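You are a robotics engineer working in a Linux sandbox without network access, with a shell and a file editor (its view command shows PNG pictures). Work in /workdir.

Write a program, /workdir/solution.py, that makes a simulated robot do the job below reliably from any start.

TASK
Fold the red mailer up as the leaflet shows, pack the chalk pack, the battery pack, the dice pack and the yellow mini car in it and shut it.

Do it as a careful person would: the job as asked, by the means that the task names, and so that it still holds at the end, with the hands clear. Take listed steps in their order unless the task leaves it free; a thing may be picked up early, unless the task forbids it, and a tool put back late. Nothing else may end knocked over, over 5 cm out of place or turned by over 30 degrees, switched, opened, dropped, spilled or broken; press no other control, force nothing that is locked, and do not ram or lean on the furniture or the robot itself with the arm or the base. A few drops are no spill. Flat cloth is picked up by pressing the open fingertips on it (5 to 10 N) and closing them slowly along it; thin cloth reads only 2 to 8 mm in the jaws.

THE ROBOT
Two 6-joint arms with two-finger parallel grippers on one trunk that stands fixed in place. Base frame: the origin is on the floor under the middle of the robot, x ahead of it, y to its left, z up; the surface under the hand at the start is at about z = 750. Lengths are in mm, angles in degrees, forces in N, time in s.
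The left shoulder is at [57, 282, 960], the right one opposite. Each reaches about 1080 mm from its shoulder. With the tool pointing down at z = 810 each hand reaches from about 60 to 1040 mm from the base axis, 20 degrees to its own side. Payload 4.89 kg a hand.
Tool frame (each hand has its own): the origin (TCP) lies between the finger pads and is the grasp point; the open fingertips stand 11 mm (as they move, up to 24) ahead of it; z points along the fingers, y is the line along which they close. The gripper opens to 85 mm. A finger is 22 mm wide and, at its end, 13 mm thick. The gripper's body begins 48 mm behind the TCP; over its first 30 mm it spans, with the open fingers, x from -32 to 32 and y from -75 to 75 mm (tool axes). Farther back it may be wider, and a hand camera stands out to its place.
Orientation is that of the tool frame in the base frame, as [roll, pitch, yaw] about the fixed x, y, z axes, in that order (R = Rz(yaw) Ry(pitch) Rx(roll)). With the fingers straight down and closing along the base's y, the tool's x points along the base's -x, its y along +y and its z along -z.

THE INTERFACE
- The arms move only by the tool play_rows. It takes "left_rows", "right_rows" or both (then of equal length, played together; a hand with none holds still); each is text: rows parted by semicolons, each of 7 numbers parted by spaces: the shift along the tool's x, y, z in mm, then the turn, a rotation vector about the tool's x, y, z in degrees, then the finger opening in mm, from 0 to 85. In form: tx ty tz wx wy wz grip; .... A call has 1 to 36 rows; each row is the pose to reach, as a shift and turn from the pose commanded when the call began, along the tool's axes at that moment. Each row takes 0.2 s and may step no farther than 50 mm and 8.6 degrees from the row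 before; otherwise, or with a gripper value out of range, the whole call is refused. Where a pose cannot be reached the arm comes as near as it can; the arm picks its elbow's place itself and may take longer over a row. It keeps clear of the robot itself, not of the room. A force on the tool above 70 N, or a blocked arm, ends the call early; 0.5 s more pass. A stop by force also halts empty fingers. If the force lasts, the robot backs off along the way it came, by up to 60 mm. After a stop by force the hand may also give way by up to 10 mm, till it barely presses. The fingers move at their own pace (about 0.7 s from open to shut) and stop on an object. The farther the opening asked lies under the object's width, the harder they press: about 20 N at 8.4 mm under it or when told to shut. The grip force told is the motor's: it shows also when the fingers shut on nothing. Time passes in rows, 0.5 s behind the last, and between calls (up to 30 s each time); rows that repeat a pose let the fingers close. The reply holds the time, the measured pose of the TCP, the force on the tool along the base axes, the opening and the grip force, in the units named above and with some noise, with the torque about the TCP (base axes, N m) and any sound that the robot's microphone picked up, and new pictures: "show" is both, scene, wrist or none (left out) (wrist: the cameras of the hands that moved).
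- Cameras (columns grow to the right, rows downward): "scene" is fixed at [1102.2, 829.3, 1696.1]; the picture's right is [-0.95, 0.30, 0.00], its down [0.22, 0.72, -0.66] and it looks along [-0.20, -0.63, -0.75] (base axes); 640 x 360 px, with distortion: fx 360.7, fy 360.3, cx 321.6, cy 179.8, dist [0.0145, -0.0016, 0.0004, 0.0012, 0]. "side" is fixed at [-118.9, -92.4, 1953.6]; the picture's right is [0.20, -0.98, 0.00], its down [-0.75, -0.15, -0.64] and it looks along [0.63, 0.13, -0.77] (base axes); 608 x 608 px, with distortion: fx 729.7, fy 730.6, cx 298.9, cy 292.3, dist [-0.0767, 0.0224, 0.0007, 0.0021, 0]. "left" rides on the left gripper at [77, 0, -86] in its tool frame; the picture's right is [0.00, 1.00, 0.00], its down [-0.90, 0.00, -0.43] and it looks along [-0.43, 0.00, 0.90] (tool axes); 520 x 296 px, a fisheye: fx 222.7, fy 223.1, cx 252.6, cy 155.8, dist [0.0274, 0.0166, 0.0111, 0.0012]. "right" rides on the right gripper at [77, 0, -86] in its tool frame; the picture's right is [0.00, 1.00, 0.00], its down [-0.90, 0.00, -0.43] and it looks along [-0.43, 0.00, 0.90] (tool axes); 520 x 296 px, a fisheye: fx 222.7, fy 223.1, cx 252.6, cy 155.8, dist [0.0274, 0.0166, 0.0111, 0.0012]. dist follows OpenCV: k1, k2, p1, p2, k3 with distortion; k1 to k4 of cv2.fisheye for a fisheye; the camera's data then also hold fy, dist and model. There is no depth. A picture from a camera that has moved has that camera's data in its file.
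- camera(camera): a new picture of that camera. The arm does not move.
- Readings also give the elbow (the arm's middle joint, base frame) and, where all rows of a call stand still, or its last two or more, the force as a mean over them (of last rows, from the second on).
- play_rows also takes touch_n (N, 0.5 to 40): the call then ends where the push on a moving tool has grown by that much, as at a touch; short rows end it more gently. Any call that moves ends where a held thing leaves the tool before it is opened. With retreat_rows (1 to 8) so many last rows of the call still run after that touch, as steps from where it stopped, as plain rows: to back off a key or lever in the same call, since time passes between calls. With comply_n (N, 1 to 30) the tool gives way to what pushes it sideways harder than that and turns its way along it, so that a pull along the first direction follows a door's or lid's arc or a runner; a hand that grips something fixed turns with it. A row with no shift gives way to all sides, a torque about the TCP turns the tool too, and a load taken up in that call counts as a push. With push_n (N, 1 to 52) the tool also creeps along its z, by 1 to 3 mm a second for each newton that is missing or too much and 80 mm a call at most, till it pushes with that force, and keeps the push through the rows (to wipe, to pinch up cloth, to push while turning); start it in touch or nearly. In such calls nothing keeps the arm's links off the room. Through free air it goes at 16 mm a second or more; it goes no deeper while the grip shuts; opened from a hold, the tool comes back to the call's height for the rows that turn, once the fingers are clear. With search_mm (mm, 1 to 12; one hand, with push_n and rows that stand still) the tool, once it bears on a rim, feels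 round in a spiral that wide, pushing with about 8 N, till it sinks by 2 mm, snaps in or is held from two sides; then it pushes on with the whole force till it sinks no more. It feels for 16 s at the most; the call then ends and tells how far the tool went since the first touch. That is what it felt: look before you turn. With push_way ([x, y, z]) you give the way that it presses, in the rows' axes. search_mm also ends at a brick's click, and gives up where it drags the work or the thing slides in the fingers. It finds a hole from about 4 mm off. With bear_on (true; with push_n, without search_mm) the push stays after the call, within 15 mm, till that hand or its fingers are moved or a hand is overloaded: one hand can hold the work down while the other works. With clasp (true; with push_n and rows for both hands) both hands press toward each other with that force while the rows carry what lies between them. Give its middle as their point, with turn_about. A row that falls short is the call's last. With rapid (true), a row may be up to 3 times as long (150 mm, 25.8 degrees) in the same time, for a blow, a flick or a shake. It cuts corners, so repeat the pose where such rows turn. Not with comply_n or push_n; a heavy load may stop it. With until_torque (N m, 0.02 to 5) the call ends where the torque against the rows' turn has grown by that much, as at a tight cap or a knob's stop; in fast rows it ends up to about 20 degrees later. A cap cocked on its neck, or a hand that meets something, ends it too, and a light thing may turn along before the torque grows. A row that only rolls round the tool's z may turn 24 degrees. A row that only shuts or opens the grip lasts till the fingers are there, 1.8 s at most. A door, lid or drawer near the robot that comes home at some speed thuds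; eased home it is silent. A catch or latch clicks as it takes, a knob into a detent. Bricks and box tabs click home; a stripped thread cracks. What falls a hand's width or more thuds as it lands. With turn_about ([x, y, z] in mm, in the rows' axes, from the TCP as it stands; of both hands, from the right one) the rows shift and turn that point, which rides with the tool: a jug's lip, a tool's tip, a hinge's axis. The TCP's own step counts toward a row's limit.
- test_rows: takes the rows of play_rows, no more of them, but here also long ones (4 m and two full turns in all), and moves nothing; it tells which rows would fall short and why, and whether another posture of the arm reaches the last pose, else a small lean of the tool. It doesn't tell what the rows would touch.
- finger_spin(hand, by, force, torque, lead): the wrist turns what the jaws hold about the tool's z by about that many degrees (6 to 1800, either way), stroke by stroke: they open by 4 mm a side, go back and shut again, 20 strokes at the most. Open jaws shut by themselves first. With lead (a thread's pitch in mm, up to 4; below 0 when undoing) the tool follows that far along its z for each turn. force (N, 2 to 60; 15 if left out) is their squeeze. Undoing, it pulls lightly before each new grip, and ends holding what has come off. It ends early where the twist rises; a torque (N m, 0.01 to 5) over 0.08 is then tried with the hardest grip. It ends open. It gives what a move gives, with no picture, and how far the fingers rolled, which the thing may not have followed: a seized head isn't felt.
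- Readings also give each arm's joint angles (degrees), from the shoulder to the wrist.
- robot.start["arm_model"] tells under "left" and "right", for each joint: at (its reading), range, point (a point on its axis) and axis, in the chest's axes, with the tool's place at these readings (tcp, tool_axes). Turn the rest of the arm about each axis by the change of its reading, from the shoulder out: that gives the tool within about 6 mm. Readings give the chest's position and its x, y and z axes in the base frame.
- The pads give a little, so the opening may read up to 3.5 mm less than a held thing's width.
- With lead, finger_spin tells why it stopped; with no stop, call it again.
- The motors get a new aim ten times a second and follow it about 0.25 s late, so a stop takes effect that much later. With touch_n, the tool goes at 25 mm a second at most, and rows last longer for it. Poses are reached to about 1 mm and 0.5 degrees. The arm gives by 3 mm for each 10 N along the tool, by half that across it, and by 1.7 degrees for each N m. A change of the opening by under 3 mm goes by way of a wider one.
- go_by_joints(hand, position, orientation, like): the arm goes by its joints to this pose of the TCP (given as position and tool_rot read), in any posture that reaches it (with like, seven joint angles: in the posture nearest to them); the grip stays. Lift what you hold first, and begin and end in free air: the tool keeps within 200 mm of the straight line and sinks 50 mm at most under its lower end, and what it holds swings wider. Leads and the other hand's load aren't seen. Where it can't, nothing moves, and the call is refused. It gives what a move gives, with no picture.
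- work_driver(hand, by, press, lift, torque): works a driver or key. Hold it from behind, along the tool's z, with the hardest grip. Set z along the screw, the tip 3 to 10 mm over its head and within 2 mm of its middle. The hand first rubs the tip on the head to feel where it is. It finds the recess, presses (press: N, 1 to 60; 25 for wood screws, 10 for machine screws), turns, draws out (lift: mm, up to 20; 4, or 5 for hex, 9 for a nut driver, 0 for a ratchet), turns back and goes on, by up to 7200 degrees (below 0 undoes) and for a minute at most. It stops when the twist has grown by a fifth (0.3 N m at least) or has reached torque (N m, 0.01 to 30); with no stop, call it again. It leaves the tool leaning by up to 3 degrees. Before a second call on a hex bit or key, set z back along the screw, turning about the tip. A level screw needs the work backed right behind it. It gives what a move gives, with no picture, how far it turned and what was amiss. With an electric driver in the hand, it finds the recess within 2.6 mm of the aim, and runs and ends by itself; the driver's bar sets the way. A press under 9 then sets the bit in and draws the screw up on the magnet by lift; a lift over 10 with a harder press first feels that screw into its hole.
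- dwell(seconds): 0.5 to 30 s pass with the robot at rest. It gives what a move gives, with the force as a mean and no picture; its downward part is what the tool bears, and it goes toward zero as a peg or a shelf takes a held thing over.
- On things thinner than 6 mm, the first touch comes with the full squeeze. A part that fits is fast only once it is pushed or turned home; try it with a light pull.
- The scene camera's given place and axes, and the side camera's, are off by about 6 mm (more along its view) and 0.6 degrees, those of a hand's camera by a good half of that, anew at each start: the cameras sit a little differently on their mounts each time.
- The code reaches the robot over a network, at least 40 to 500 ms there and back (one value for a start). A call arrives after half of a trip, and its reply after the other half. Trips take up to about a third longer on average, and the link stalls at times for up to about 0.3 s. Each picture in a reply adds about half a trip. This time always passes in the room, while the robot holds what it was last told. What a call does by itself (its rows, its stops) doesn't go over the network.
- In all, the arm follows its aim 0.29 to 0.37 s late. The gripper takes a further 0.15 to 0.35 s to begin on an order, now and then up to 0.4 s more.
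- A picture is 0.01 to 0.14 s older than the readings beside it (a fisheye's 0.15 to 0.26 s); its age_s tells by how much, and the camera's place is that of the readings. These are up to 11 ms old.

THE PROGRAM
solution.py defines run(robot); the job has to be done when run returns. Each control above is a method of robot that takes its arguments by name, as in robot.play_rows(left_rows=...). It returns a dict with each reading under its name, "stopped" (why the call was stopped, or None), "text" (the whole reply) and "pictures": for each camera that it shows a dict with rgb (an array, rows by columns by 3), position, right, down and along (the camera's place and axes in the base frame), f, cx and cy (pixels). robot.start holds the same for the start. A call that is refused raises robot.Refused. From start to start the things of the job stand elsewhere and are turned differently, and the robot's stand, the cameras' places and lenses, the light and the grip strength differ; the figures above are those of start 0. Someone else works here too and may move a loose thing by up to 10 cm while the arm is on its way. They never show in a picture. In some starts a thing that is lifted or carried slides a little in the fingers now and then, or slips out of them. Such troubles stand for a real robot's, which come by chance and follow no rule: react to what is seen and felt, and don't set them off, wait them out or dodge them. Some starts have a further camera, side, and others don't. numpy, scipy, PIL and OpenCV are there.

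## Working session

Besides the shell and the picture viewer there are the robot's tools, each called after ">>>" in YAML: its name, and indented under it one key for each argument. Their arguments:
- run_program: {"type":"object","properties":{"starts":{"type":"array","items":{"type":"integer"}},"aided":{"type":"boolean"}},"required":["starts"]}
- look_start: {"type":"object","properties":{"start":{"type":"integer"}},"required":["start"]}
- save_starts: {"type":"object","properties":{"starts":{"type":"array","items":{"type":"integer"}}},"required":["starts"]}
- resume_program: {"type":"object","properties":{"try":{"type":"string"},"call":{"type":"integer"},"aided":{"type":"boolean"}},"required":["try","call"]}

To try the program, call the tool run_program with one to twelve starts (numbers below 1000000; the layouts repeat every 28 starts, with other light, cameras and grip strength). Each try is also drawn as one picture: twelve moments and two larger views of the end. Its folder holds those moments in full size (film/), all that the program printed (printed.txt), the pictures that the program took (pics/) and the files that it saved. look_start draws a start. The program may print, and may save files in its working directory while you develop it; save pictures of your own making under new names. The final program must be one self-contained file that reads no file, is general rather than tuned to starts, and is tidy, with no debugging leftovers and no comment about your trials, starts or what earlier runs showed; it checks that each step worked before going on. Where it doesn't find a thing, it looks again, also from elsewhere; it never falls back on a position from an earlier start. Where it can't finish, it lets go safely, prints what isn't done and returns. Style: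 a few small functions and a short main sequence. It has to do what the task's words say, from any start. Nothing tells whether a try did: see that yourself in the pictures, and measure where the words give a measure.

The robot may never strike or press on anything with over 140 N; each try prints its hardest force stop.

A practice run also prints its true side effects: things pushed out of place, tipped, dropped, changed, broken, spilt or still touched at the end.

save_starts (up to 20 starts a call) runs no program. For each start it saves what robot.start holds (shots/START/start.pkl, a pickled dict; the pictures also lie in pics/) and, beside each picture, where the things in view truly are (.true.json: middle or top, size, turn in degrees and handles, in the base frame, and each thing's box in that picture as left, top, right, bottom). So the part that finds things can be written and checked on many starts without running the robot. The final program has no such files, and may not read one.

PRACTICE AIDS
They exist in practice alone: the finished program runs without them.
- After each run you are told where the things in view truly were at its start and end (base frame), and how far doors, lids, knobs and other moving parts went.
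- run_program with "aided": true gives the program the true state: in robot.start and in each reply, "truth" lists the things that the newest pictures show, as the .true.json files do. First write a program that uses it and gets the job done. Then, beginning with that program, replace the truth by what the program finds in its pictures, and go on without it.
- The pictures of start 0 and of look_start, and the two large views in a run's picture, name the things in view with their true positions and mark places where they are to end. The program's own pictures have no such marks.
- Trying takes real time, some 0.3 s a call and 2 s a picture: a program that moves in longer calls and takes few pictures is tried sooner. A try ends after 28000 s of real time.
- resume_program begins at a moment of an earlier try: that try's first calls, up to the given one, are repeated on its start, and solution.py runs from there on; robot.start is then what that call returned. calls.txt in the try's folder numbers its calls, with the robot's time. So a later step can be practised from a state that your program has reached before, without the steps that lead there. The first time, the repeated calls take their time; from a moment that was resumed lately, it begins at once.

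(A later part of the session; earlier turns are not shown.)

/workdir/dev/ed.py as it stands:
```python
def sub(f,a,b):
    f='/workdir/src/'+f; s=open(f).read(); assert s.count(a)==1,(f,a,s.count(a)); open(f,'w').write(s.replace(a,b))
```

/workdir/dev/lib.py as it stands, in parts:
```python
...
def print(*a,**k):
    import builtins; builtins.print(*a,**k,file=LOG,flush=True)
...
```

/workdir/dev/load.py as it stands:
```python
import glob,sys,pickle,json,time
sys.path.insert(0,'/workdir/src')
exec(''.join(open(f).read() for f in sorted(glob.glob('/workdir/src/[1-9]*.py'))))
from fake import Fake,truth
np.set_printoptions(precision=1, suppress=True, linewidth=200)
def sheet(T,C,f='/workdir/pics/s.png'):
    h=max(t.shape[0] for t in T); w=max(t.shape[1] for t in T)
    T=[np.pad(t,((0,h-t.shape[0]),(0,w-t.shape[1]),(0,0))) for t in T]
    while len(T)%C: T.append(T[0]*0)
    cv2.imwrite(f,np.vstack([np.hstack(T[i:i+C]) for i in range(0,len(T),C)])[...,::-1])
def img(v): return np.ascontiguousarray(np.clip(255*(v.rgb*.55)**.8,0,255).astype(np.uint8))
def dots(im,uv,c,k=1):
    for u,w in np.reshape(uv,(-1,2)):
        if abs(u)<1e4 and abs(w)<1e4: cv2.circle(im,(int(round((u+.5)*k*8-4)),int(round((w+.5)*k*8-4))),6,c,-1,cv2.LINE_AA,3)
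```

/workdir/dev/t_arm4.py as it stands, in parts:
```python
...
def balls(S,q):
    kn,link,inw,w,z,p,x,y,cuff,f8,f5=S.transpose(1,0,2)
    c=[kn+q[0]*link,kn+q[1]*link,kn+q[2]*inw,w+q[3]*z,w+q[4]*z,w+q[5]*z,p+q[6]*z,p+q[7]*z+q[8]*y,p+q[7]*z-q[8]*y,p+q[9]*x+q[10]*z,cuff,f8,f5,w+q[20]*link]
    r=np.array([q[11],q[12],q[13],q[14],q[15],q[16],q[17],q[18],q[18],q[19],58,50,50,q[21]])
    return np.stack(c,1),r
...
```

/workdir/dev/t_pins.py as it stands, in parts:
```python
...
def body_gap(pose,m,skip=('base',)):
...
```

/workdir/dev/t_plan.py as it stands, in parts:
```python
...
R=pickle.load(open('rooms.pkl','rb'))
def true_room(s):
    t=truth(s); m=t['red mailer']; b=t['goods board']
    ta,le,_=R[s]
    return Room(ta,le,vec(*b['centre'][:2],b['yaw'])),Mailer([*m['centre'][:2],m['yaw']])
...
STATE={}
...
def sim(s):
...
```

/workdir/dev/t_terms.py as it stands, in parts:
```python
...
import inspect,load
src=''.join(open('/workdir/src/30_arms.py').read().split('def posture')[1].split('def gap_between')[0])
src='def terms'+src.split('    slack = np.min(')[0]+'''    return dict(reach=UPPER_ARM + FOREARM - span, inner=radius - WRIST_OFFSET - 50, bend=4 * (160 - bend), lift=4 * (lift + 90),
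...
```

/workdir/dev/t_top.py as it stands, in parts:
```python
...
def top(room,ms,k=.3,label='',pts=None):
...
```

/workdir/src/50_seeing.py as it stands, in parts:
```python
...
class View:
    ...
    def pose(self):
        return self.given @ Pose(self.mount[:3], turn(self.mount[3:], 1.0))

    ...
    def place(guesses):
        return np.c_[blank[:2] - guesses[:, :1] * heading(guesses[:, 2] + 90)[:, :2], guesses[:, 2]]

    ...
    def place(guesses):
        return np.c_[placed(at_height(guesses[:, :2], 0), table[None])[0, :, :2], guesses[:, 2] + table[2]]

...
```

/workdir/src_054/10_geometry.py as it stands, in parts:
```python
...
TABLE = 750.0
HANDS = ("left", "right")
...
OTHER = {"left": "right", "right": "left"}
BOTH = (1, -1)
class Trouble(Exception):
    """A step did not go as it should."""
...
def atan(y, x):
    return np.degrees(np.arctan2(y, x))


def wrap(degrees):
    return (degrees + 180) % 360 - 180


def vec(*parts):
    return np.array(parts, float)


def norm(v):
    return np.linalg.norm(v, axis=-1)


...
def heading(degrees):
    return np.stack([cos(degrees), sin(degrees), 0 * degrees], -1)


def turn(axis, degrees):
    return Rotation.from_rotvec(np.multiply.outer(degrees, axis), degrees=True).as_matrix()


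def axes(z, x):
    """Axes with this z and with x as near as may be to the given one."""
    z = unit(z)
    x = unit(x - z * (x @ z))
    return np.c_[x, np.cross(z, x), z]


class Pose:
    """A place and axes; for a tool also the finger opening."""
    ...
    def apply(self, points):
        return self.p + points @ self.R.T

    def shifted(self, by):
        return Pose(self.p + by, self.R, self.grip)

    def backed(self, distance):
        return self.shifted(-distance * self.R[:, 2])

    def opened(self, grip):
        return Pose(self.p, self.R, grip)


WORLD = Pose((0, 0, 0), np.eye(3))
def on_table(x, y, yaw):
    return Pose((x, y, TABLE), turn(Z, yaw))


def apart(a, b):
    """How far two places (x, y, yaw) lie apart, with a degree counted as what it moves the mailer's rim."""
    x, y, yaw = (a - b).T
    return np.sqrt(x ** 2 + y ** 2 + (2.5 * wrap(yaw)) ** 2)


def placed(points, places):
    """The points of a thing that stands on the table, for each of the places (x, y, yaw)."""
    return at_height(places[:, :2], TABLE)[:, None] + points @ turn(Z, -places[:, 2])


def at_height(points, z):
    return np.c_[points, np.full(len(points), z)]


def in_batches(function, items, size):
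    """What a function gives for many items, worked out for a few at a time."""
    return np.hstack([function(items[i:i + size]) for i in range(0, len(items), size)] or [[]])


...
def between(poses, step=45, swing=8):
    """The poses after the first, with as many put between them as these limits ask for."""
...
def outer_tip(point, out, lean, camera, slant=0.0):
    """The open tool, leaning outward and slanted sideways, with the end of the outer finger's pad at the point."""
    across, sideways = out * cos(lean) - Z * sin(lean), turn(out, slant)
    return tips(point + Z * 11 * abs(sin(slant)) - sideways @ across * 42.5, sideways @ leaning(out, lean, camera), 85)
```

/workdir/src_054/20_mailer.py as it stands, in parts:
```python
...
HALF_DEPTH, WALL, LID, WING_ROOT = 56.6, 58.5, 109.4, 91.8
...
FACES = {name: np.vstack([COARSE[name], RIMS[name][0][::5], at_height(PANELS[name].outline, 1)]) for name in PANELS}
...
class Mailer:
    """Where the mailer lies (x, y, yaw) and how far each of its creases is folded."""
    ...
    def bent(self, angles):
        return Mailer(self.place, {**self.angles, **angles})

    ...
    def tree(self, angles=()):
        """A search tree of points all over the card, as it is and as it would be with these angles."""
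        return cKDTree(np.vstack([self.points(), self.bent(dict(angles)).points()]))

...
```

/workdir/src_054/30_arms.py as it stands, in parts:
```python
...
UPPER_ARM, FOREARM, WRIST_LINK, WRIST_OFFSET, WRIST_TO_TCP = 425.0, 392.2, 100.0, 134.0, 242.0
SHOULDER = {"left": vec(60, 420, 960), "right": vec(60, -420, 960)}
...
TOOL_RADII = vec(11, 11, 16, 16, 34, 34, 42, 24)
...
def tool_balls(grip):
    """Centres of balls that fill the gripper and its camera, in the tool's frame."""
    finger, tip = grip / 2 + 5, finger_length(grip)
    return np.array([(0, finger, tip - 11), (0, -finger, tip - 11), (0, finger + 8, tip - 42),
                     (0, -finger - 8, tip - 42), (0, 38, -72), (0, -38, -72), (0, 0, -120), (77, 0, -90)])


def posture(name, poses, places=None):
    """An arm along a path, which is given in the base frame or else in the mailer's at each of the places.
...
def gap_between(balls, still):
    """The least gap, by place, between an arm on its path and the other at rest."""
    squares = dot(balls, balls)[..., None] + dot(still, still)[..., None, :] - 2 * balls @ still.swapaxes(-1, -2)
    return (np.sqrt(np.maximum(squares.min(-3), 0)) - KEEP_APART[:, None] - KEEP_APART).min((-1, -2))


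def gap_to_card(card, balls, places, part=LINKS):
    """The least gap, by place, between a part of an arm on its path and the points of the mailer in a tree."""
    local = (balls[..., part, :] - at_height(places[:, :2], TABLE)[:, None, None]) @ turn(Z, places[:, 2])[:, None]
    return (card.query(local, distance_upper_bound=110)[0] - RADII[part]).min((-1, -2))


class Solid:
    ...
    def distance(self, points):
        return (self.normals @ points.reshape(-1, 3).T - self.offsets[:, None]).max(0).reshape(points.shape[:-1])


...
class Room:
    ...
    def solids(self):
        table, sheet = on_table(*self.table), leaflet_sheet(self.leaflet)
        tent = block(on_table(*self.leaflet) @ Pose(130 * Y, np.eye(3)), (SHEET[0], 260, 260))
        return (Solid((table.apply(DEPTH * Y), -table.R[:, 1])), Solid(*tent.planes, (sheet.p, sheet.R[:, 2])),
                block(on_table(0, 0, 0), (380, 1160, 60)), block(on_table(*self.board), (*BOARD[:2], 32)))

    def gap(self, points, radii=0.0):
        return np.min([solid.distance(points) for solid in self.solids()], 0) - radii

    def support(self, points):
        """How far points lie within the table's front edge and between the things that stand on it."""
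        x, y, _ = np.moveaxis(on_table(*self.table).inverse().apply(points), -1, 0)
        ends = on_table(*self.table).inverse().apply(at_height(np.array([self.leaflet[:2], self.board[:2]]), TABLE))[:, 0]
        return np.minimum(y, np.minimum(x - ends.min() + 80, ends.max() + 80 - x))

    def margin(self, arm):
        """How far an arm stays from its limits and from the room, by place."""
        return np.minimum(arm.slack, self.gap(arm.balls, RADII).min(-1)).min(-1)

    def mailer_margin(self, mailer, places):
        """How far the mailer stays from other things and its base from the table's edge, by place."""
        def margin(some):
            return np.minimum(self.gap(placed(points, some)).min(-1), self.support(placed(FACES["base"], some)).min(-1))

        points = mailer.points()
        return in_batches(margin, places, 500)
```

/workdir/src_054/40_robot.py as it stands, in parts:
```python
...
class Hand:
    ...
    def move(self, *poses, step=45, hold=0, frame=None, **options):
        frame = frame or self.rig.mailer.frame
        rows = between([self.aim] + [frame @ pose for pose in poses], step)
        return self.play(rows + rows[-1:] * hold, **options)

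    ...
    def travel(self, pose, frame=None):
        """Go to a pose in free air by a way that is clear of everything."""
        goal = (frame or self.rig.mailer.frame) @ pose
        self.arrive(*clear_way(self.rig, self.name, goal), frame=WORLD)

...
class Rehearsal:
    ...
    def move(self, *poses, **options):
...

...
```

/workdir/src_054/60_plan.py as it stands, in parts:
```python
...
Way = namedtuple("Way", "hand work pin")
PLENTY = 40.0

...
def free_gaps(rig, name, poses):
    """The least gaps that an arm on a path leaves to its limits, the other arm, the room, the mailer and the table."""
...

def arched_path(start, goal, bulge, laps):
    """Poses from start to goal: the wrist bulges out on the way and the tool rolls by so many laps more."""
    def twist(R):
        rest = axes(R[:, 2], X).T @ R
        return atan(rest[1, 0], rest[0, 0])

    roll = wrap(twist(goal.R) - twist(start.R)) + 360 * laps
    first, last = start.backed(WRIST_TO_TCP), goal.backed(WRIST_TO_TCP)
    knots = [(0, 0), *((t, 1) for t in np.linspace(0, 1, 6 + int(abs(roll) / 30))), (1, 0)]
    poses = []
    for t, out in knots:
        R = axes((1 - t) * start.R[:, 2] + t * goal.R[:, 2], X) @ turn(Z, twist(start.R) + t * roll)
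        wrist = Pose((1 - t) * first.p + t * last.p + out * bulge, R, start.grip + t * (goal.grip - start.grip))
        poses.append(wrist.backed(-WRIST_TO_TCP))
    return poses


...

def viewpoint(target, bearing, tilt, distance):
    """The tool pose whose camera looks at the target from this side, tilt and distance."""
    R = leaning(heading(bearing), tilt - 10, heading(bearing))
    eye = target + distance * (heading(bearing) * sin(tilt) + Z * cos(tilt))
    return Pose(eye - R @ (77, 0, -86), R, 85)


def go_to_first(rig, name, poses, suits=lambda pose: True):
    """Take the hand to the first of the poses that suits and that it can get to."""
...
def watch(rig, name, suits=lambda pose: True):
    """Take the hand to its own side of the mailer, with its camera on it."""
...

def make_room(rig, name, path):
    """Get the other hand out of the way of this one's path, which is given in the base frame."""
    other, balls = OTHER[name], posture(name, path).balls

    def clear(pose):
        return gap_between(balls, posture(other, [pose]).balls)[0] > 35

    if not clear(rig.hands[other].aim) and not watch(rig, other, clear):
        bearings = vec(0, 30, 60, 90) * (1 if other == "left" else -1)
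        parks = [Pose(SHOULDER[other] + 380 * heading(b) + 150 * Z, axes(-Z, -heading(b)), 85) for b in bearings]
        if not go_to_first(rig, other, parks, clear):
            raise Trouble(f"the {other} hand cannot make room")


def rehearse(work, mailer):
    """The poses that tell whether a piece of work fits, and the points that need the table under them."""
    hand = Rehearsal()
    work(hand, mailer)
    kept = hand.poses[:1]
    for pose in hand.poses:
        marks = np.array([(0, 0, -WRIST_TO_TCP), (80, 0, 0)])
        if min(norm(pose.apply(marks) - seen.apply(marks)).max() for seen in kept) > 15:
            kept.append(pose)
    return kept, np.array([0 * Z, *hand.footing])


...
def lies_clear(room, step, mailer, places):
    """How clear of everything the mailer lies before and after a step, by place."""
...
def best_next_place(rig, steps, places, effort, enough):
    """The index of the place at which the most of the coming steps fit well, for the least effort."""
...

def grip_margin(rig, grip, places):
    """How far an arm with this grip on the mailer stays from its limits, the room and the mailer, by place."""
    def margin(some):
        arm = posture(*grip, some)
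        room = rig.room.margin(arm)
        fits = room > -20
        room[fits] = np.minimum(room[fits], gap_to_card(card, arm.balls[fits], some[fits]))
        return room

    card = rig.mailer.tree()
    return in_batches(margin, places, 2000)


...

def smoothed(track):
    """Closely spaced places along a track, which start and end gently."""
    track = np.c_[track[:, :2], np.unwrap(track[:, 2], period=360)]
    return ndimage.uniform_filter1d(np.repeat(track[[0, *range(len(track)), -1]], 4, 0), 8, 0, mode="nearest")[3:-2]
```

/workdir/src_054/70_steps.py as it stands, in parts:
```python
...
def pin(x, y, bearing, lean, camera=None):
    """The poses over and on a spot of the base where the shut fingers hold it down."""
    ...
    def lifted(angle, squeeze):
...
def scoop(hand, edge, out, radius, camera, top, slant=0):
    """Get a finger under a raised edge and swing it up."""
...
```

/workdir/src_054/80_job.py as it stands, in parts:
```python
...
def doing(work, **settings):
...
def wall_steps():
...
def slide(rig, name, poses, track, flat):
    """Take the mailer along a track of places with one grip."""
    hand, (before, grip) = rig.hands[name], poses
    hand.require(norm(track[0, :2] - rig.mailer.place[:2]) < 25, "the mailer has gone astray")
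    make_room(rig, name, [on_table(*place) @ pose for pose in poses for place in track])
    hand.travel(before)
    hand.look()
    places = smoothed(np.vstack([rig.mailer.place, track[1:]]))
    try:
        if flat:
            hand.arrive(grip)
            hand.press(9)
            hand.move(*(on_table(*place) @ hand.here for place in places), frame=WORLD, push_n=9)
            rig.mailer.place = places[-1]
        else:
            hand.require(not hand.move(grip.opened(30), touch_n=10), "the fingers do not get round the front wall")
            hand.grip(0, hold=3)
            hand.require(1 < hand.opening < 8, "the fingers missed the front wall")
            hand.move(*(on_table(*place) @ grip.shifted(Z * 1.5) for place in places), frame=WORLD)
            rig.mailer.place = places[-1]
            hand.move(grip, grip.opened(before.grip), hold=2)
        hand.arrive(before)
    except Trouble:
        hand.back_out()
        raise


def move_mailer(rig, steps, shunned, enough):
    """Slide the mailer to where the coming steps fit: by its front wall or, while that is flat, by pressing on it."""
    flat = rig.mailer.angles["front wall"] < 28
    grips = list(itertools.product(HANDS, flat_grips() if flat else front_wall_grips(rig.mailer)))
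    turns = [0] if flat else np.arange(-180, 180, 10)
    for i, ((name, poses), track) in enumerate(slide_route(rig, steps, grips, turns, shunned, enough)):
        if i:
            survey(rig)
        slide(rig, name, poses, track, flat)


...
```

```bash
cd /workdir/dev; cat > t_s0.py <<'EOF'
from t_pins import *
def raise2(hand,mailer,x,camera,slant,nslant):
    edge=vec(x,-HALF_DEPTH-WALL,0)
    for g,h in((8,75),(8,5),(-10,35)): hand.move(outer_tip(edge-g*Y+h*Z,-Y,2.5,camera,nslant))
    scoop(hand,edge,-Y,WALL,camera,95,slant)
for s in map(int,sys.argv[1:]):
    room,m=true_room(s); st=wall_steps()[0]
    P=np.array(list(itertools.product(np.arange(-300,301,20),np.arange(-300,301,20),[0])),float)+m.place
    L=P[lies_clear(room,st,m,P)>8]; L=L[L[:,1]<680]; print(s,len(L),'places x',L[:,0].min(),L[:,0].max(),'y',L[:,1].min(),L[:,1].max())
    W=[]
    for x,c,sl,same in itertools.product((-85,-60,-30,30,60,85),BOTH,(-45,-25,0,25,45),(0,1)):
        if sl==0 and same: continue
        path,_=rehearse(doing(raise2,x=x,camera=c*X,slant=sl,nslant=sl*same),m)
        for h in HANDS:
            a=posture(h,path,L); mg=room.margin(a)
            if mg.max()>10: W.append(((h,x,c,sl,same),a.balls,mg))
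    print('works',len(W),{h:sum(w[0][0]==h for w in W) for h in HANDS})
    shapes=[m.bent({'front wall':a}) for a in(0,50,100)]
    H=[]
    for x,y,b,lean,cam in itertools.product((-80,-40,0,40,80),(10,35),range(0,360,30),(0,15,30,45),(0,90,180,270)):
        if lean==0 and cam: continue
        p=pin(x,y,b,lean,heading(b+cam))
        if min(body_gap(p[1].shifted(-4*Z),q)[0] for q in shapes[2:])<0 or (p[1].apply(tool_balls(0))[4:,2]-TOOL_RADII[4:]).min()<8: continue
        for h in HANDS:
            a=posture(h,p,L); mg=room.margin(a)
            if mg.max()>10: H.append(((h,x,y,b,lean,cam),a.balls[:,-1:],mg))
    print('pins',len(H),{h:sum(w[0][0]==h for w in H) for h in HANDS})
    out=[]
    for w,wb,wm in W:
        for p,pb,pm in H:
            if w[0]==p[0]: continue
            mg=np.minimum(wm,pm); k=np.flatnonzero(mg>10)
            if len(k):
                g=np.minimum(mg[k],gap_between(wb[k],pb[k])); out.append((g.max(),(g>12).sum(),w,p,L[k[g.argmax()]]))
    out.sort(key=lambda o:-o[0]); pickle.dump(out,open(f's0_{s}.pkl','wb'))
    seen={}
    for o in out:
        if seen.get(o[2],0)<1 and len(seen)<22: print('%.0f'%o[0],*o[1:]); seen[o[2]]=seen.get(o[2],0)+1
EOF
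(OMP_NUM_THREADS=1 timeout 560 python3 t_s0.py 14 > /tmp/a.txt &  OMP_NUM_THREADS=1 timeout 560 python3 t_s0.py 2 > /tmp/b.txt; wait); cat /tmp/a.txt /tmp/b.txt
```

```text
14 7 places x 320.0 400.0 y 477.0 517.0
works 17 {'left': 1, 'right': 16}
pins 1240 {'left': 999, 'right': 241}
20 1 ('left', -85, 1, 45, 1) ('right', -40, 10, 0, 45, 90) [400. 517. -83.]
-3 0 ('right', 85, 1, -25, 1) ('left', 80, 35, 30, 45, 0) [400. 517. -83.]
-3 0 ('right', 85, -1, -25, 1) ('left', 80, 35, 30, 45, 0) [400. 517. -83.]
-16 0 ('right', 60, 1, -25, 1) ('left', 40, 35, 30, 45, 0) [400. 517. -83.]
-16 0 ('right', 60, -1, -25, 1) ('left', 40, 35, 30, 45, 0) [400. 517. -83.]
-19 0 ('right', 85, 1, -25, 0) ('left', 80, 35, 60, 30, 0) [400. 517. -83.]
-19 0 ('right', 85, -1, -25, 0) ('left', 80, 35, 60, 30, 0) [400. 517. -83.]
-23 0 ('right', 60, 1, -25, 0) ('left', 80, 10, 60, 45, 0) [400. 517. -83.]
-23 0 ('right', 60, -1, -25, 0) ('left', 80, 10, 60, 45, 0) [400. 517. -83.]
-26 0 ('right', 30, 1, -25, 1) ('left', 40, 35, 30, 45, 0) [400. 517. -83.]
-26 0 ('right', 30, -1, -25, 1) ('left', 40, 35, 30, 45, 0) [400. 517. -83.]
-29 0 ('right', -30, 1, -25, 1) ('left', 80, 35, 60, 45, 0) [400. 517. -83.]
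-29 0 ('right', -30, -1, -25, 1) ('left', 80, 35, 60, 45, 0) [400. 517. -83.]
-39 0 ('right', 60, 1, 0, 0) ('left', 80, 10, 60, 45, 0) [400. 517. -83.]
-39 0 ('right', 60, -1, 0, 0) ('left', 80, 10, 60, 45, 0) [400. 517. -83.]
-39 0 ('right', 85, 1, 0, 0) ('left', 0, 35, 30, 45, 0) [400. 517. -83.]
-39 0 ('right', 85, -1, 0, 0) ('left', 0, 35, 30, 45, 0) [400. 517. -83.]
2 34 places x 325.0 445.0 y 469.0 589.0
works 46 {'left': 30, 'right': 16}
pins 1346 {'left': 1042, 'right': 304}
61 22 ('left', -85, 1, 45, 1) ('right', 80, 10, 30, 45, 0) [325. 569. -87.]
56 19 ('left', -60, 1, 45, 1) ('right', 80, 10, 30, 45, 0) [325. 589. -87.]
53 13 ('left', -30, 1, 45, 1) ('right', 80, 35, 330, 30, 90) [445. 549. -87.]
51 22 ('left', -85, 1, 25, 1) ('right', 80, 10, 30, 45, 0) [325. 589. -87.]
50 16 ('left', -85, 1, 25, 0) ('right', 80, 10, 0, 45, 90) [445. 589. -87.]
50 16 ('left', -85, 1, 45, 0) ('right', 80, 10, 0, 45, 90) [445. 589. -87.]
50 23 ('left', -60, 1, 25, 1) ('right', 80, 10, 0, 45, 90) [445. 589. -87.]
50 9 ('left', 30, 1, 45, 1) ('right', 80, 10, 0, 45, 90) [445. 589. -87.]
49 11 ('left', -60, 1, 25, 0) ('right', 80, 10, 0, 45, 90) [445. 589. -87.]
49 11 ('left', -60, 1, 45, 0) ('right', 80, 10, 0, 45, 90) [445. 589. -87.]
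39 7 ('left', -30, 1, 45, 0) ('right', 80, 10, 0, 45, 90) [445. 589. -87.]
39 7 ('left', -30, 1, 25, 0) ('right', 80, 10, 0, 45, 90) [445. 589. -87.]
39 13 ('left', -30, 1, 25, 1) ('right', 80, 10, 0, 45, 90) [445. 589. -87.]
35 7 ('left', 60, 1, 45, 1) ('right', 80, 10, 0, 45, 90) [445. 589. -87.]
22 3 ('left', 30, 1, 45, 0) ('right', 80, 10, 0, 45, 90) [445. 589. -87.]
22 3 ('left', 85, 1, 45, 1) ('right', 80, 35, 0, 45, 0) [445. 589. -87.]
20 3 ('left', -30, -1, 25, 0) ('right', 40, 10, 0, 45, 90) [445. 569. -87.]
20 3 ('left', -30, -1, 25, 1) ('right', 40, 10, 0, 45, 90) [445. 569. -87.]
17 1 ('left', -60, -1, 25, 0) ('right', 0, 10, 0, 45, 90) [445. 549. -87.]
17 1 ('left', -60, -1, 25, 1) ('right', 0, 10, 0, 45, 90) [445. 549. -87.]
16 2 ('left', 60, 1, 45, 0) ('right', 80, 35, 0, 45, 0) [445. 589. -87.]
16 1 ('left', 85, -1, 45, 1) ('right', 80, 10, 0, 45, 90) [445. 589. -87.]
```

```bash
cd /workdir/dev; cat > t_way.py <<'EOF'
import t_plan
from t_plan import *
_cw=load.clear_way
def cw(rig,name,goal):
    try: return _cw(rig,name,goal)
    except Trouble:
        f=sys._getframe(1)
        if f.f_code.co_name!='go_to_first':
            st=rig.hands[name].aim; o=rig.hands[OTHER[name]].aim
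            print('NOWAY',name,f.f_back.f_code.co_name,'from',st.p,st.R[:,2],st.R[:,0],free_gaps(rig,name,[st]),'\n   to',goal.p,goal.R[:,2],goal.R[:,0],free_gaps(rig,name,[goal]),'\n   other',o.p,o.R[:,2],'mailer',rig.mailer.place)
            for up,laps in itertools.product((0,110,260),(0,1,-1)): print('     ',up,laps,free_gaps(rig,name,between(arched_path(st,goal,up*Z,laps),30,20)))
            raise SystemExit
        raise
load.clear_way=cw
for s in map(int,sys.argv[1:]):
    try: sim(s)
    except SystemExit: print(s,STATE['out'])
EOF
(OMP_NUM_THREADS=1 timeout 560 python3 t_way.py 11 > /tmp/a.txt &  OMP_NUM_THREADS=1 timeout 560 python3 t_way.py 12 2 > /tmp/b.txt; wait); cat /tmp/a.txt /tmp/b.txt
```

```text
NOWAY right slide from [ 471.6  331.7 1084.9] [ 0.2  0.5 -0.8] [-0.2 -0.8 -0.5] [125.   78.5  88.  285.  158. ] 
   to [344.7 463.1 853. ] [ 0.7  0.  -0.7] [-0.1  1.   0. ] [39.2 44.7 43.9 60.8 79.2] 
   other [ 201.4  230.2 1162.2] [ 0.5  0.5 -0.7] mailer [494. 506. -87.]
      0 0 [ 39.2 -11.1  43.9  60.8  79.2]
      0 1 [-100.   -11.6   43.9   59.4   79.2]
      0 -1 [-100.   -11.4   43.9   60.8   79.2]
      110 0 [ 25.8 -29.5  43.9  60.8  79.2]
      110 1 [-100.   -33.4   43.9   60.8   79.2]
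      110 -1 [-100.   -32.3   43.9   60.8   79.2]
      260 0 [-15.7 -61.5  43.9  60.8  79.2]
      260 1 [-100.   -61.5   43.9   60.8   79.2]
      260 -1 [-100.   -61.5   43.9   60.8   79.2]
11 ['[354. 506. -97.] edge 137', '->[494. 506. -97.]', '0l26', '+']
NOWAY left fold_front from [ 106.9  296.7 1036. ] [ 0.6  0.3 -0.7] [-0.6 -0.3 -0.7] [ 46.7 105.1  88.  145.8 158. ] 
   to [532.9 453.7 844. ] [-0.7  0.  -0.7] [0. 1. 0.] [256.   52.1  50.4  73.2  80. ] 
   other [330.6 357.7 782.6] [-0.1  0.3 -0.9] mailer [351. 415.  88.]
      0 0 [-18.1 -31.2  50.4  -6.2  79.9]
      0 1 [-100.   -29.2   50.4   -8.5   80. ]
      0 -1 [-100.   -57.5   50.4  -20.3   79.9]
      110 0 [-18.1  -8.4  50.4  45.   80. ]
      110 1 [-100.   -24.1   50.4   51.    80. ]
      110 -1 [-100.   -18.1   50.4   34.8   80. ]
      260 0 [-18.1  52.1  50.4  73.2  80. ]
      260 1 [-100.    52.1   50.4   73.2   80. ]
      260 -1 [-100.    52.1   50.4   73.2   80. ]
12 ['[431. 515.  48.] edge 227', '->[471. 535.  48.]', '0l25', '->[431. 575.   8.]', '1l19', '->[351. 415.  88.]']
2 [325. 569. -87.] edge 125 !0 there is no room for it ->[445. 549. -87.] 0l9 !1 there is no room for it + !1 the left hand cannot make room !1 the left hand cannot make room !1 the left hand cannot make room !1 the left hand cannot make room !1 the left hand cannot make room !1 the left hand cannot make room !1 the left hand cannot make room FAIL cpu 86 sim 148 mem 144
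```

```bash
cd /workdir/dev; python3 - <<'EOF'
import pickle
s=pickle.load(open('../shots/14/start.pkl','rb'))
for h in ('left','right'):
    m=s['arm_model'][h]
    print(h, type(m))
    for j in (m['joints'] if isinstance(m,dict) and 'joints' in m else m): print('  ',j)
print(s['left_joint angles'],s['right_joint angles'])
EOF
```

```text
left <class 'dict'>
   at
   range
   point
   axis
   slides
   tcp
   tool_axes
right <class 'dict'>
   at
   range
   point
   axis
   slides
   tcp
   tool_axes
[-29.2, -14.4, 0.0, 118.5, 104.1, 90.0, -29.2] [30.9, 24.8, 0.0, 76.8, 101.6, 90.0, 30.9]
```

```bash
cd /workdir/dev; python3 - <<'EOF'
import pickle
s=pickle.load(open('../shots/14/start.pkl','rb'))
for h in ('left','right'):
    for k,v in s['arm_model'][h].items(): print(h,k,v)
EOF
```

```text
left at [-29.22, -14.41, 0.0, 118.51, 104.1, 90.0, -29.23]
left range [[-170.0, 170.0], [-95.0, 112.0], [0.0, 0.0], [2.0, 164.0], [-66.0, 273.0], [-170.0, 170.0], [-175.0, 175.0]]
left point [[60.0, 420.0, 0.0], [127.4, 299.6, 0.0], [127.4, 299.6, 0.0], [-28.9, 362.3, 411.6], [302.9, 547.9, 316.1], [364.9, 437.0, 316.1], [452.2, 485.9, 216.1]]
left axis [[0.0, 0.0, -1.0], [-0.4882, 0.8727, 0.0], [0.0, 0.0, 0.0], [-0.4882, 0.8727, 0.0], [0.4882, -0.8727, 0.0], [0.8727, 0.4882, 0.0], [0.0, 0.0001, 1.0]]
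left slides [False, False, False, False, False, False, False]
left tcp [452.2, 485.9, 74.1]
left tool_axes [[-1.0, 0.0, 0.0], [0.0, 1.0, -0.0001], [0.0, -0.0001, -1.0]]
right at [30.92, 24.78, 0.0, 76.78, 101.64, 90.02, 30.9]
right range [[-170.0, 170.0], [-95.0, 112.0], [0.0, 0.0], [2.0, 164.0], [-66.0, 273.0], [-170.0, 170.0], [-175.0, 175.0]]
right point [[60.0, -420.0, 0.0], [-10.9, -301.6, 0.0], [-10.9, -301.6, 0.0], [209.2, -322.5, 385.9], [538.7, -125.1, 307.3], [473.4, -16.2, 307.3], [559.4, 35.2, 207.4]]
right axis [[0.0, 0.0, 1.0], [-0.5138, 0.8579, 0.0], [0.0, 0.0, 0.0], [-0.5138, 0.8579, 0.0], [0.5138, -0.8579, 0.0], [-0.8579, -0.5138, -0.0014], [0.0013, 0.0004, -1.0]]
right slides [False, False, False, False, False, False, False]
right tcp [559.6, 35.3, 65.4]
right tool_axes [[-1.0, -0.0003, -0.0013], [-0.0003, 1.0, 0.0004], [0.0013, 0.0004, -1.0]]
```

```bash
cd /workdir/dev; python3 - <<'EOF'
from ed import sub
s=open('/workdir/src/60_plan.py').read()
a=s.index('def arched_path'); b=s.index('def viewpoint')
s=s[:a]+'''def arched_path(name, start, goal, bulges, the_long_way):
    """Poses from start to goal, with the tool rolling the short or the long way round.

    The wrist swings round the shoulder.  It bulges out at either end, by a radius, a bearing and a height.
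    """
    def twist(R):
        rest = axes(R[:, 2], X).T @ R
        return atan(rest[1, 0], rest[0, 0])

    def polar(pose):
        x, y, z = pose.backed(WRIST_TO_TCP).p - SHOULDER[name]
        return vec(np.hypot(x, y), atan(y, x), z)

    roll, ends = wrap(twist(goal.R) - twist(start.R)), np.array([polar(start), polar(goal)])
    roll -= the_long_way * np.copysign(360, roll)
    count, poses = 6 + int(max(abs(roll) / 30, np.ptp(ends[:, 1]) / 15)), []
    for t, out in [(0, 0), *((t, 1) for t in np.linspace(0, 1, count)), (1, 0)]:
        R = axes((1 - t) * start.R[:, 2] + t * goal.R[:, 2], X) @ turn(Z, twist(start.R) + t * roll)
        radius, bearing, height = (1 - t, t) @ (ends + out * bulges)
        wrist = Pose(SHOULDER[name] + radius * heading(bearing) + height * Z, R, start.grip + t * (goal.grip - start.grip))
        poses.append(wrist.backed(-WRIST_TO_TCP))
    return poses


def clear_way(rig, name, goal, detours=0):
    """The shortest of several arched paths to the goal, and of so many odd ones, that keeps clear of everything."""
    start, passable = rig.hands[name].aim, []
    wanted = np.minimum(free_gaps(rig, name, [start]), free_gaps(rig, name, [goal])).clip(max=25) - 4
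    plain = sorted((vec(out, 0, up) for up in (0, 50, 110, 180, 260) for out in (0, -70, -160, 90)), key=norm)
    odd = np.random.default_rng(0).uniform((-200, -25, 0), (250, 25, 330), (detours, 2, 3))
    for bulges, the_long_way in itertools.product([*plain, *sorted(odd, key=np.linalg.norm)], (False, True)):
        path = arched_path(name, start, goal, bulges, the_long_way)
        gaps = free_gaps(rig, name, between(path, 30, 20))
        if (gaps >= wanted).all():
            return path
        if (gaps > wanted.clip(max=0) - 5).all():
            passable.append(((gaps - wanted).min(), path))
    if not passable:
        raise Trouble(f"no clear way for the {name} hand")
    return max(passable, key=lambda pair: pair[0])[1]


'''+s[b:]
a=s.index('def make_room'); b=s.index('def rehearse')
s=s[:a]+'''def parks(name):
    """Poses in which a hand is out of the way."""
    return [Pose(SHOULDER[name] + 380 * heading(bearing) + height * Z, axes(-Z, -heading(bearing)), 85)
            for height in (150, 330) for bearing in vec(0, 30, 60, 90) * (1 if name == "left" else -1)]


def make_room(rig, name, path):
    """Get the other hand out of the way of this one's path, given in the base frame, and if it can of its way there."""
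    other, approach = OTHER[name], arched_path(name, rig.hands[name].aim, path[0], 0, False)
    for poses, gap in ((approach + path, 35), (path, 35), (path, 15), (path, 0)):
        def clear(pose, balls=posture(name, poses).balls, gap=gap):
            return gap_between(balls, posture(other, [pose]).balls)[0] > gap

        if clear(rig.hands[other].aim) or watch(rig, other, clear) or go_to_first(rig, other, parks(other), clear):
            return
    raise Trouble(f"the {other} hand cannot make room")


'''+s[b:]
a=s.index('def grip_margin'); b=s.index('def smoothed')
s=s[:a]+'''def grip_margin(rig, name, poses, places):
    """How far an arm in these poses stays from its limits, the room, the mailer and the other arm, by place."""
    def margin(some):
        arm = posture(name, poses, some)
        room = rig.room.margin(arm)
        fits = room > -20
        idle = np.max([gap_between(arm.balls[fits], balls[None, None]) for balls in parked], 0)
        room[fits] = np.min([room[fits], gap_to_card(card, arm.balls[fits], some[fits]), idle], 0)
        return room

    card, parked = rig.mailer.tree(), posture(OTHER[name], parks(OTHER[name])[1::2]).balls[0]
    return in_batches(margin, places, 2000)


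def slide_graph(rig, places, grips, lift, enough):
    """The moves between the places of a lattice, in one layer for each grip and a first one for having let go.

    Mailer and arm have to keep a margin, unless they have less of it already.  Tight places cost more,
    and so do those over the board, where the mailer has to be lifted.
    """
    def where(mask, function):
        values = np.full(len(listed), -np.inf)
        values[mask] = function(listed[mask])
        return values

    listed, here = places.reshape(-1, 3), rig.mailer.place[None]
    near = (rig.room.support(at_height(listed[:, :2], TABLE)) > 40) & (abs(listed - here)[:, :2].max(1) < 390)
    clear = where(near, lambda some: rig.room.mailer_margin(rig.mailer, some))
    aloft = where(near, lambda some: rig.room.mailer_margin(rig.mailer, some, lift > 0))
    least = min(enough / 2, rig.room.mailer_margin(rig.mailer, here)[0] - 2)
    wanted = np.clip(max(grip_margin(rig, *grip, here)[0] for grip in grips) - 3, -15, 8 + enough)
    node, links = np.arange(len(listed)).reshape(places.shape[:3]), []
    for layer, (name, (before, grip)) in enumerate(grips, 1):
        margin = where(aloft > least, lambda some: grip_margin(rig, name, [grip, grip.shifted(lift * Z)], some))
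        held, offset = margin > wanted, layer * len(listed)
        toll = 1 + np.clip(5 - np.minimum(aloft, margin) / 5, 0, 20) ** 2 / 2 + 8 * (clear <= least)
        a = np.flatnonzero(where(held & (clear > least), lambda some: grip_margin(rig, name, [before], some)) > wanted)
        links.append((np.full(len(a), 250.0), a, a + offset))
        a = np.flatnonzero(held)
        for shift in ((1, 0, 0), (0, 1, 0), (0, 0, 1), (1, 1, 0), (1, -1, 0)):
            b = np.roll(node, shift, (0, 1, 2)).ravel()[a]
            links.append((20 * norm(vec(*shift)) * (toll[a] + toll[b])[held[b]] / 2, a[held[b]] + offset, b[held[b]] + offset))
    lengths, *ends = map(np.concatenate, zip(*links))
    return sparse.csr_matrix((lengths, ends), (len(listed) * (len(grips) + 1),) * 2)


def slide_route(rig, steps, grips, flat, shunned, enough):
    """The legs, each a grip and a row of places, by which the mailer is best moved for the coming steps."""
    offsets, turns = np.arange(-400, 401, 20), [0] if flat else np.arange(-180, 180, 10)
    places = np.stack(np.meshgrid(offsets, offsets, turns, indexing="ij"), -1) + rig.mailer.place
    listed = places.reshape(-1, 3)
    start = apart(listed, rig.mailer.place).argmin()
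    effort, before = sparse.csgraph.dijkstra(slide_graph(rig, places, grips, 0 if flat else LIFT, enough), False, start, True)
    effort = effort[:len(listed)] + 900 * np.any([apart(listed, place) < 100 for place in shunned], 0)
    effort[start] = np.inf
    nodes = [best_next_place(rig, steps, listed, effort, enough + 4)]
    while nodes[0] != start:
        nodes.insert(0, before[nodes[0]])
    return [(grips[layer - 1], listed[[node % len(listed) for node in leg]])
            for layer, leg in itertools.groupby(nodes, lambda node: node // len(listed)) if layer]


'''+s[b:]
s=s.replace("PLENTY = 40.0","PLENTY, LIFT = 40.0, 70.0")
open('/workdir/src/60_plan.py','w').write(s)
sub('40_robot.py','clear_way(self.rig, self.name, goal)','clear_way(self.rig, self.name, goal, 200)')
sub('30_arms.py','''    def gap(self, points, radii=0.0):
        return np.min([solid.distance(points) for solid in self.solids()], 0) - radii
''','''    def gap(self, points, radii=0.0, over_board=False):
        return np.min([solid.distance(points) for solid in self.solids()[:3 if over_board else 4]], 0) - radii
''')
sub('30_arms.py','''    def mailer_margin(self, mailer, places):''','''    def mailer_margin(self, mailer, places, over_board=False):''')
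sub('30_arms.py','''            return np.minimum(self.gap(placed(points, some)).min(-1), self.support(placed(FACES["base"], some)).min(-1))
''','''            gaps = self.gap(placed(points, some), 0, over_board)
            return np.minimum(gaps.min(-1), self.support(placed(FACES["base"], some)).min(-1))
''')
sub('80_job.py','''    turns = [0] if flat else np.arange(-180, 180, 10)
    for i, ((name, poses), track) in enumerate(slide_route(rig, steps, grips, turns, shunned, enough)):''','''    for i, ((name, poses), track) in enumerate(slide_route(rig, steps, grips, flat, shunned, enough)):''')
sub('80_job.py','''    make_room(rig, name, [on_table(*place) @ pose for pose in poses for place in track])
''','''    lift = Z * (LIFT if rig.room.mailer_margin(rig.mailer, track).min() < 0 and not flat else 1.5)
    path = [on_table(*place) @ pose for pose in (grip, grip.shifted(lift)) for place in track]
    make_room(rig, name, [on_table(*track[0]) @ before, *path, on_table(*track[-1]) @ before])
''')
sub('80_job.py','''            hand.move(*(on_table(*place) @ grip.shifted(Z * 1.5) for place in places), frame=WORLD)
            rig.mailer.place = places[-1]
            hand.move(grip, grip.opened(before.grip), hold=2)
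''','''            hand.move(*(on_table(*place) @ grip.shifted(lift) for place in places), frame=WORLD, step=15)
            rig.mailer.place = places[-1]
            hand.move(grip, grip.opened(before.grip), step=8, hold=2)
''')
EOF
sed -i 's/def cw(rig,name,goal):/def cw(rig,name,goal,*a):/; s/return _cw(rig,name,goal)/return _cw(rig,name,goal,*a)/; /for up,laps/d' t_way.py
(OMP_NUM_THREADS=1 timeout 570 python3 t_way.py 11 > /tmp/a.txt 2>&1 &  OMP_NUM_THREADS=1 timeout 570 python3 t_way.py 12 2 > /tmp/b.txt 2>&1; wait); cat /tmp/a.txt /tmp/b.txt
```

```text
11 [354. 506. -97.] edge 137 ->[494. 506. -97.] 0l26 + + ->[474. 466. -27.] 1l31 ->[374. 506.  93.] 2l13 3l18 ->[634. 306. -77.] 4l37 5l37 ->[454. 386.  53.] 6l18 7l13 ->[354. 406. -87.] 8l20 ->[474. 406. -87.] 9l18 ->[354. 366. -27.] 10r37 11r37 12r37 13r37 14l21 cpu 205 sim 1187 mem 143
12 [431. 515.  48.] edge 227 ->[471. 535.  48.] 0l25 ->[431. 575.   8.] 1l19 ->[351. 395.  88.] 2l20 3l32 4r10 5r21 6l10 ->[371. 355. -72.] 7r32 8l32 ->[371. 255. 108.] 9l18 10l26 11l26 12l20 13l23 14l27 cpu 154 sim 1118 mem 142
2 [325. 569. -87.] edge 125 !0 there is no room for it ->[445. 549. -87.] 0l9 !1 there is no room for it !1 there is no room for it + + ->[445. 489. -17.] ->[445. 469. -27.] 1l29 ->[345. 509. 103.] 2l15 3l15 ->[645. 289. -67.] 4l32 5l36 ->[385. 509. -97.] 6r18 7r32 ->[325. 429. -97.] 8l29 ->[465. 449. -87.] 9l16 10l40 11l38 12l38 13l34 ->[545. 509. -67.] 14l40 cpu 244 sim 1222 mem 146
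```

```bash
cd /workdir/dev; cat > t_m14.py <<'EOF'
from t_top import *
room,m=true_room(14)
xs=np.arange(300,501,10); ys=np.arange(580,399,-10)
P=np.array([(x,y,m.place[2]) for x in xs for y in ys]); c=room.mailer_margin(m,P).reshape(len(xs),-1)
print('   ',' '.join('%3d'%y for y in ys))
for x,r in list(zip(xs,c))[::-1]: print(x,' '.join('%3d'%v if v>-9 else '  .' for v in r))
im=top(room,[m,Mailer((420,530,-83))],k=1.0)[550:1450,100:1250]; sheet([im],1)
EOF
OMP_NUM_THREADS=1 python3 t_m14.py
```

```text
    580 570 560 550 540 530 520 510 500 490 480 470 460 450 440 430 420 410 400
500   .   .   .   .   .   .   .   .   .   .   .   .   .   .   .   .   .   .   .
490   .   .   .   .   .   .   .   .   .   .   .   .   .   .   .   .   .   .   .
480   .   .   .   .   .   .   .   .   .   .   .   .   .   .   .   .   .   .   .
470   .   .   .   .   .  -8  -6  -7   .   .   .   .   .   .   .   .   .   .   .
460   .   .   .   .   .  -7   1  -1   .   .   .   .   .   .   .   .   .   .   .
450   .   .   .   .   .  -6   3  -4   .   .   .   .   .   .   .   .   .   .   .
440   .   .   .   .   .  -5   4   2  -3   .   .   .   .   .   .   .   .   .   .
430   .   .   .   .   .  -3   5   3  -6   .   .   .   .   .   .   .   .   .   .
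420   .   .   .   .   .  -2   7   0  -8   .   .   .   .   .   .   .   .   .   .
410   .   .   .   .   .  -1   7   0  -1   .   .   .   .   .   .   .   .   .   .
400   .   .   .   .   .   0   9   7  -1   .   .   .   .   .   .   .   .   .   .
390   .   .   .   .   .   0  10   5  -4   .   .   .   .   .   .   .   .   .   .
380   .   .   .   .  -8   1  11   2  -4   .   .   .   .   .   .   .   .   .   .
370   .   .   .   .  -7   2  10   6  -2   .   .   .   .   .   .   .   .   .   .
360   .   .   .   .  -6   3  13   4   0  -2  -5  -8   .   .   .   .   .   .   .
350   .   .   .   .  -5   4  14  11   9   6   4   1   0  -3  -6  -8   .   .   .
340   .   .   .   .  -4   5  15  21  19  16  13  11   8   6   3   0  -2   .   .
330   .   .   .   .  -3   6  16  14  13  13  13  13  13  13  13   4  -4   .   .
320   .   .   .   .  -2   7   8   8   4   3   3   3   3   3   3   3   1  -1  -4
310   .   .  -2  -3  -1  -1  -1  -1  -1  -5  -6  -6  -6  -6  -6  -6  -6  -6  -6
300  -3  -5  -5  -7  -7  -7   .   .   .   .   .   .   .   .   .   .   .   .   .
```

View /workdir/pics/s.png

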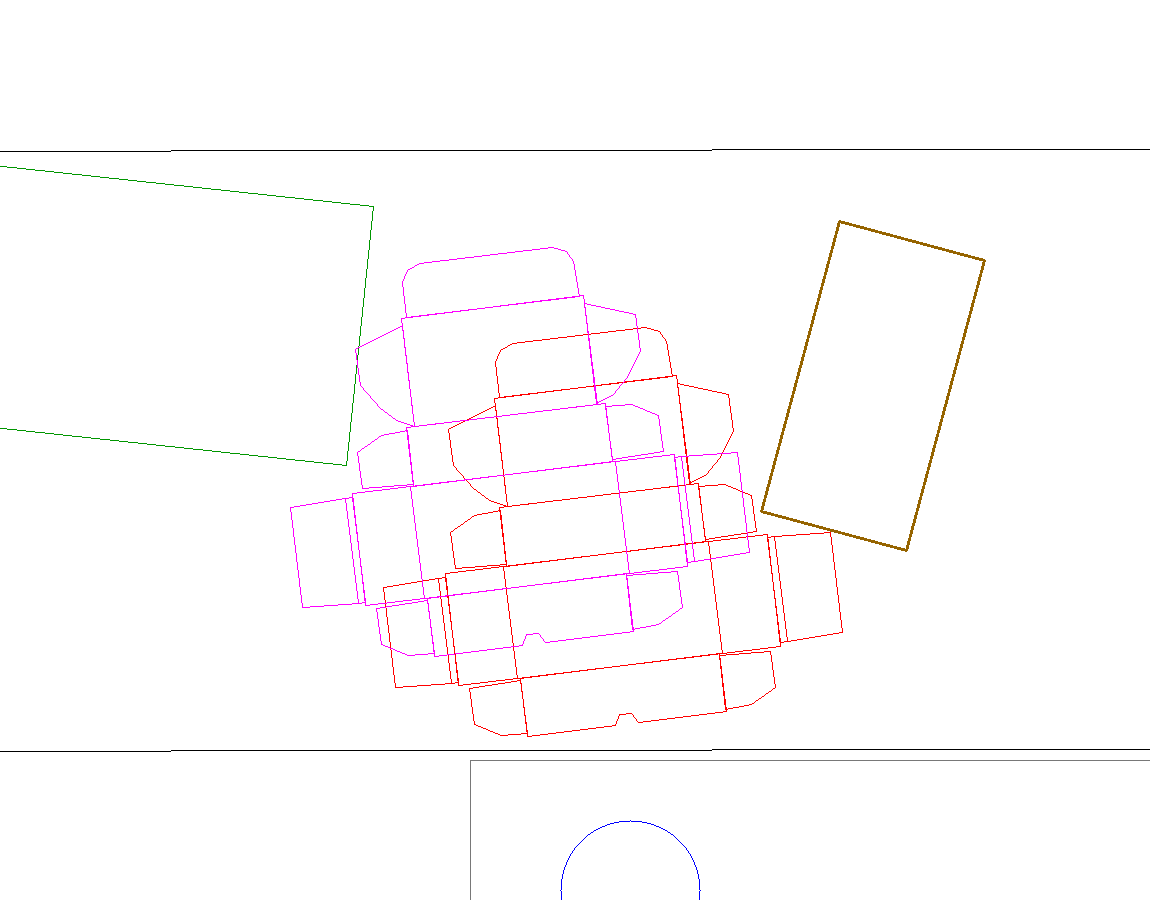

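```bash
cd /workdir/dev; sed -i 's/np.arange(-300,301,20),np.arange(-300,301,20)/np.arange(-300,301,20 if s!=14 else 10),np.arange(-300,301,20)/; s/lies_clear(room,st,m,P)>8/lies_clear(room,st,m,P)>-2/' t_s0.py; OMP_NUM_THREADS=1 timeout 560 python3 t_s0.py 14; python3 - <<'EOF'
import pickle,numpy as np
o=pickle.load(open('/workdir/dev/s0_14.pkl','rb'))
for w in (('left',-85,1,25,0),('left',-85,1,25,1),('left',-85,1,45,0)):
    print(w)
    for x in [x for x in o if x[2]==w][:10]: print('   %.0f'%x[0],x[1],x[3],x[4])
EOF
```

```text
14 38 places x 310.0 460.0 y 417.0 537.0
works 44 {'left': 16, 'right': 28}
pins 1499 {'left': 1041, 'right': 458}
54 12 ('left', -85, 1, 45, 1) ('right', 40, 10, 0, 45, 90) [460. 517. -83.]
49 6 ('left', -60, 1, 45, 1) ('right', 40, 10, 0, 45, 90) [460. 517. -83.]
35 5 ('left', -85, 1, 45, 0) ('right', 0, 10, 0, 45, 90) [460. 517. -83.]
33 6 ('left', -30, 1, 45, 1) ('right', 0, 10, 0, 45, 90) [460. 517. -83.]
29 4 ('left', -60, 1, 45, 0) ('right', 0, 10, 0, 45, 90) [460. 517. -83.]
26 2 ('left', -30, -1, 45, 1) ('right', 0, 10, 0, 45, 90) [460. 517. -83.]
24 3 ('left', -30, 1, 45, 0) ('right', 0, 35, 0, 45, 0) [460. 517. -83.]
24 2 ('left', -30, -1, 45, 0) ('right', 0, 35, 0, 45, 0) [460. 517. -83.]
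21 2 ('left', -60, -1, 45, 0) ('right', 0, 10, 0, 45, 90) [460. 517. -83.]
21 2 ('left', -60, -1, 45, 1) ('right', 0, 10, 0, 45, 90) [460. 517. -83.]
20 4 ('left', -85, 1, 25, 0) ('right', 0, 10, 0, 45, 90) [460. 517. -83.]
20 8 ('left', -85, 1, 25, 1) ('right', 0, 10, 0, 45, 90) [460. 517. -83.]
20 3 ('left', -85, -1, 25, 0) ('right', 0, 10, 0, 45, 90) [460. 517. -83.]
20 3 ('left', -85, -1, 25, 1) ('right', 0, 10, 0, 45, 90) [460. 517. -83.]
18 2 ('right', 85, 1, -25, 1) ('left', 40, 35, 60, 30, 90) [460. 517. -83.]
18 2 ('right', 85, -1, -25, 1) ('left', 40, 35, 60, 30, 90) [460. 517. -83.]
17 1 ('left', -85, -1, 45, 0) ('right', 0, 10, 0, 45, 90) [460. 517. -83.]
17 1 ('left', -85, -1, 45, 1) ('right', 0, 10, 0, 45, 90) [460. 517. -83.]
15 1 ('right', -60, 1, -45, 1) ('left', -80, 35, 60, 30, 90) [460. 517. -83.]
15 1 ('right', -60, -1, -45, 1) ('left', -80, 35, 60, 30, 90) [460. 517. -83.]
15 1 ('right', -30, 1, -45, 1) ('left', -80, 10, 60, 45, 90) [460. 517. -83.]
15 1 ('right', -30, -1, -45, 1) ('left', -80, 10, 60, 45, 90) [460. 517. -83.]
('left', -85, 1, 25, 0)
   20 4 ('right', 0, 10, 0, 45, 90) [460. 517. -83.]
   20 4 ('right', 0, 10, 0, 45, 270) [460. 517. -83.]
   20 4 ('right', 0, 35, 0, 45, 0) [460. 517. -83.]
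   20 4 ('right', 0, 35, 0, 45, 90) [460. 517. -83.]
   20 4 ('right', 0, 35, 0, 45, 180) [460. 517. -83.]
   20 4 ('right', 0, 35, 0, 45, 270) [460. 517. -83.]
   20 4 ('right', 40, 10, 0, 30, 90) [460. 517. -83.]
   20 4 ('right', 40, 10, 0, 30, 270) [460. 517. -83.]
   20 4 ('right', 40, 10, 0, 45, 90) [460. 517. -83.]
   20 4 ('right', 40, 10, 0, 45, 270) [460. 517. -83.]
('left', -85, 1, 25, 1)
   20 8 ('right', 0, 10, 0, 45, 90) [460. 517. -83.]
   20 8 ('right', 0, 10, 0, 45, 270) [460. 517. -83.]
   20 8 ('right', 0, 35, 0, 45, 0) [460. 517. -83.]
   20 8 ('right', 0, 35, 0, 45, 90) [460. 517. -83.]
   20 8 ('right', 0, 35, 0, 45, 180) [460. 517. -83.]
   20 8 ('right', 0, 35, 0, 45, 270) [460. 517. -83.]
   20 8 ('right', 40, 10, 0, 30, 90) [460. 517. -83.]
   20 8 ('right', 40, 10, 0, 30, 270) [460. 517. -83.]
   20 8 ('right', 40, 10, 0, 45, 90) [460. 517. -83.]
   20 8 ('right', 40, 10, 0, 45, 270) [460. 517. -83.]
('left', -85, 1, 45, 0)
   35 5 ('right', 0, 10, 0, 45, 90) [460. 517. -83.]
   35 5 ('right', 0, 10, 0, 45, 270) [460. 517. -83.]
   35 5 ('right', 40, 10, 0, 45, 90) [460. 517. -83.]
   35 5 ('right', 40, 10, 0, 45, 270) [460. 517. -83.]
   35 5 ('right', 40, 35, 0, 45, 0) [460. 517. -83.]
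   35 5 ('right', 40, 35, 0, 45, 90) [460. 517. -83.]
   35 5 ('right', 40, 35, 0, 45, 180) [460. 517. -83.]
   35 5 ('right', 40, 35, 0, 45, 270) [460. 517. -83.]
   35 5 ('right', 40, 35, 330, 30, 90) [460. 517. -83.]
   35 5 ('right', 80, 10, 0, 30, 90) [460. 517. -83.]
```

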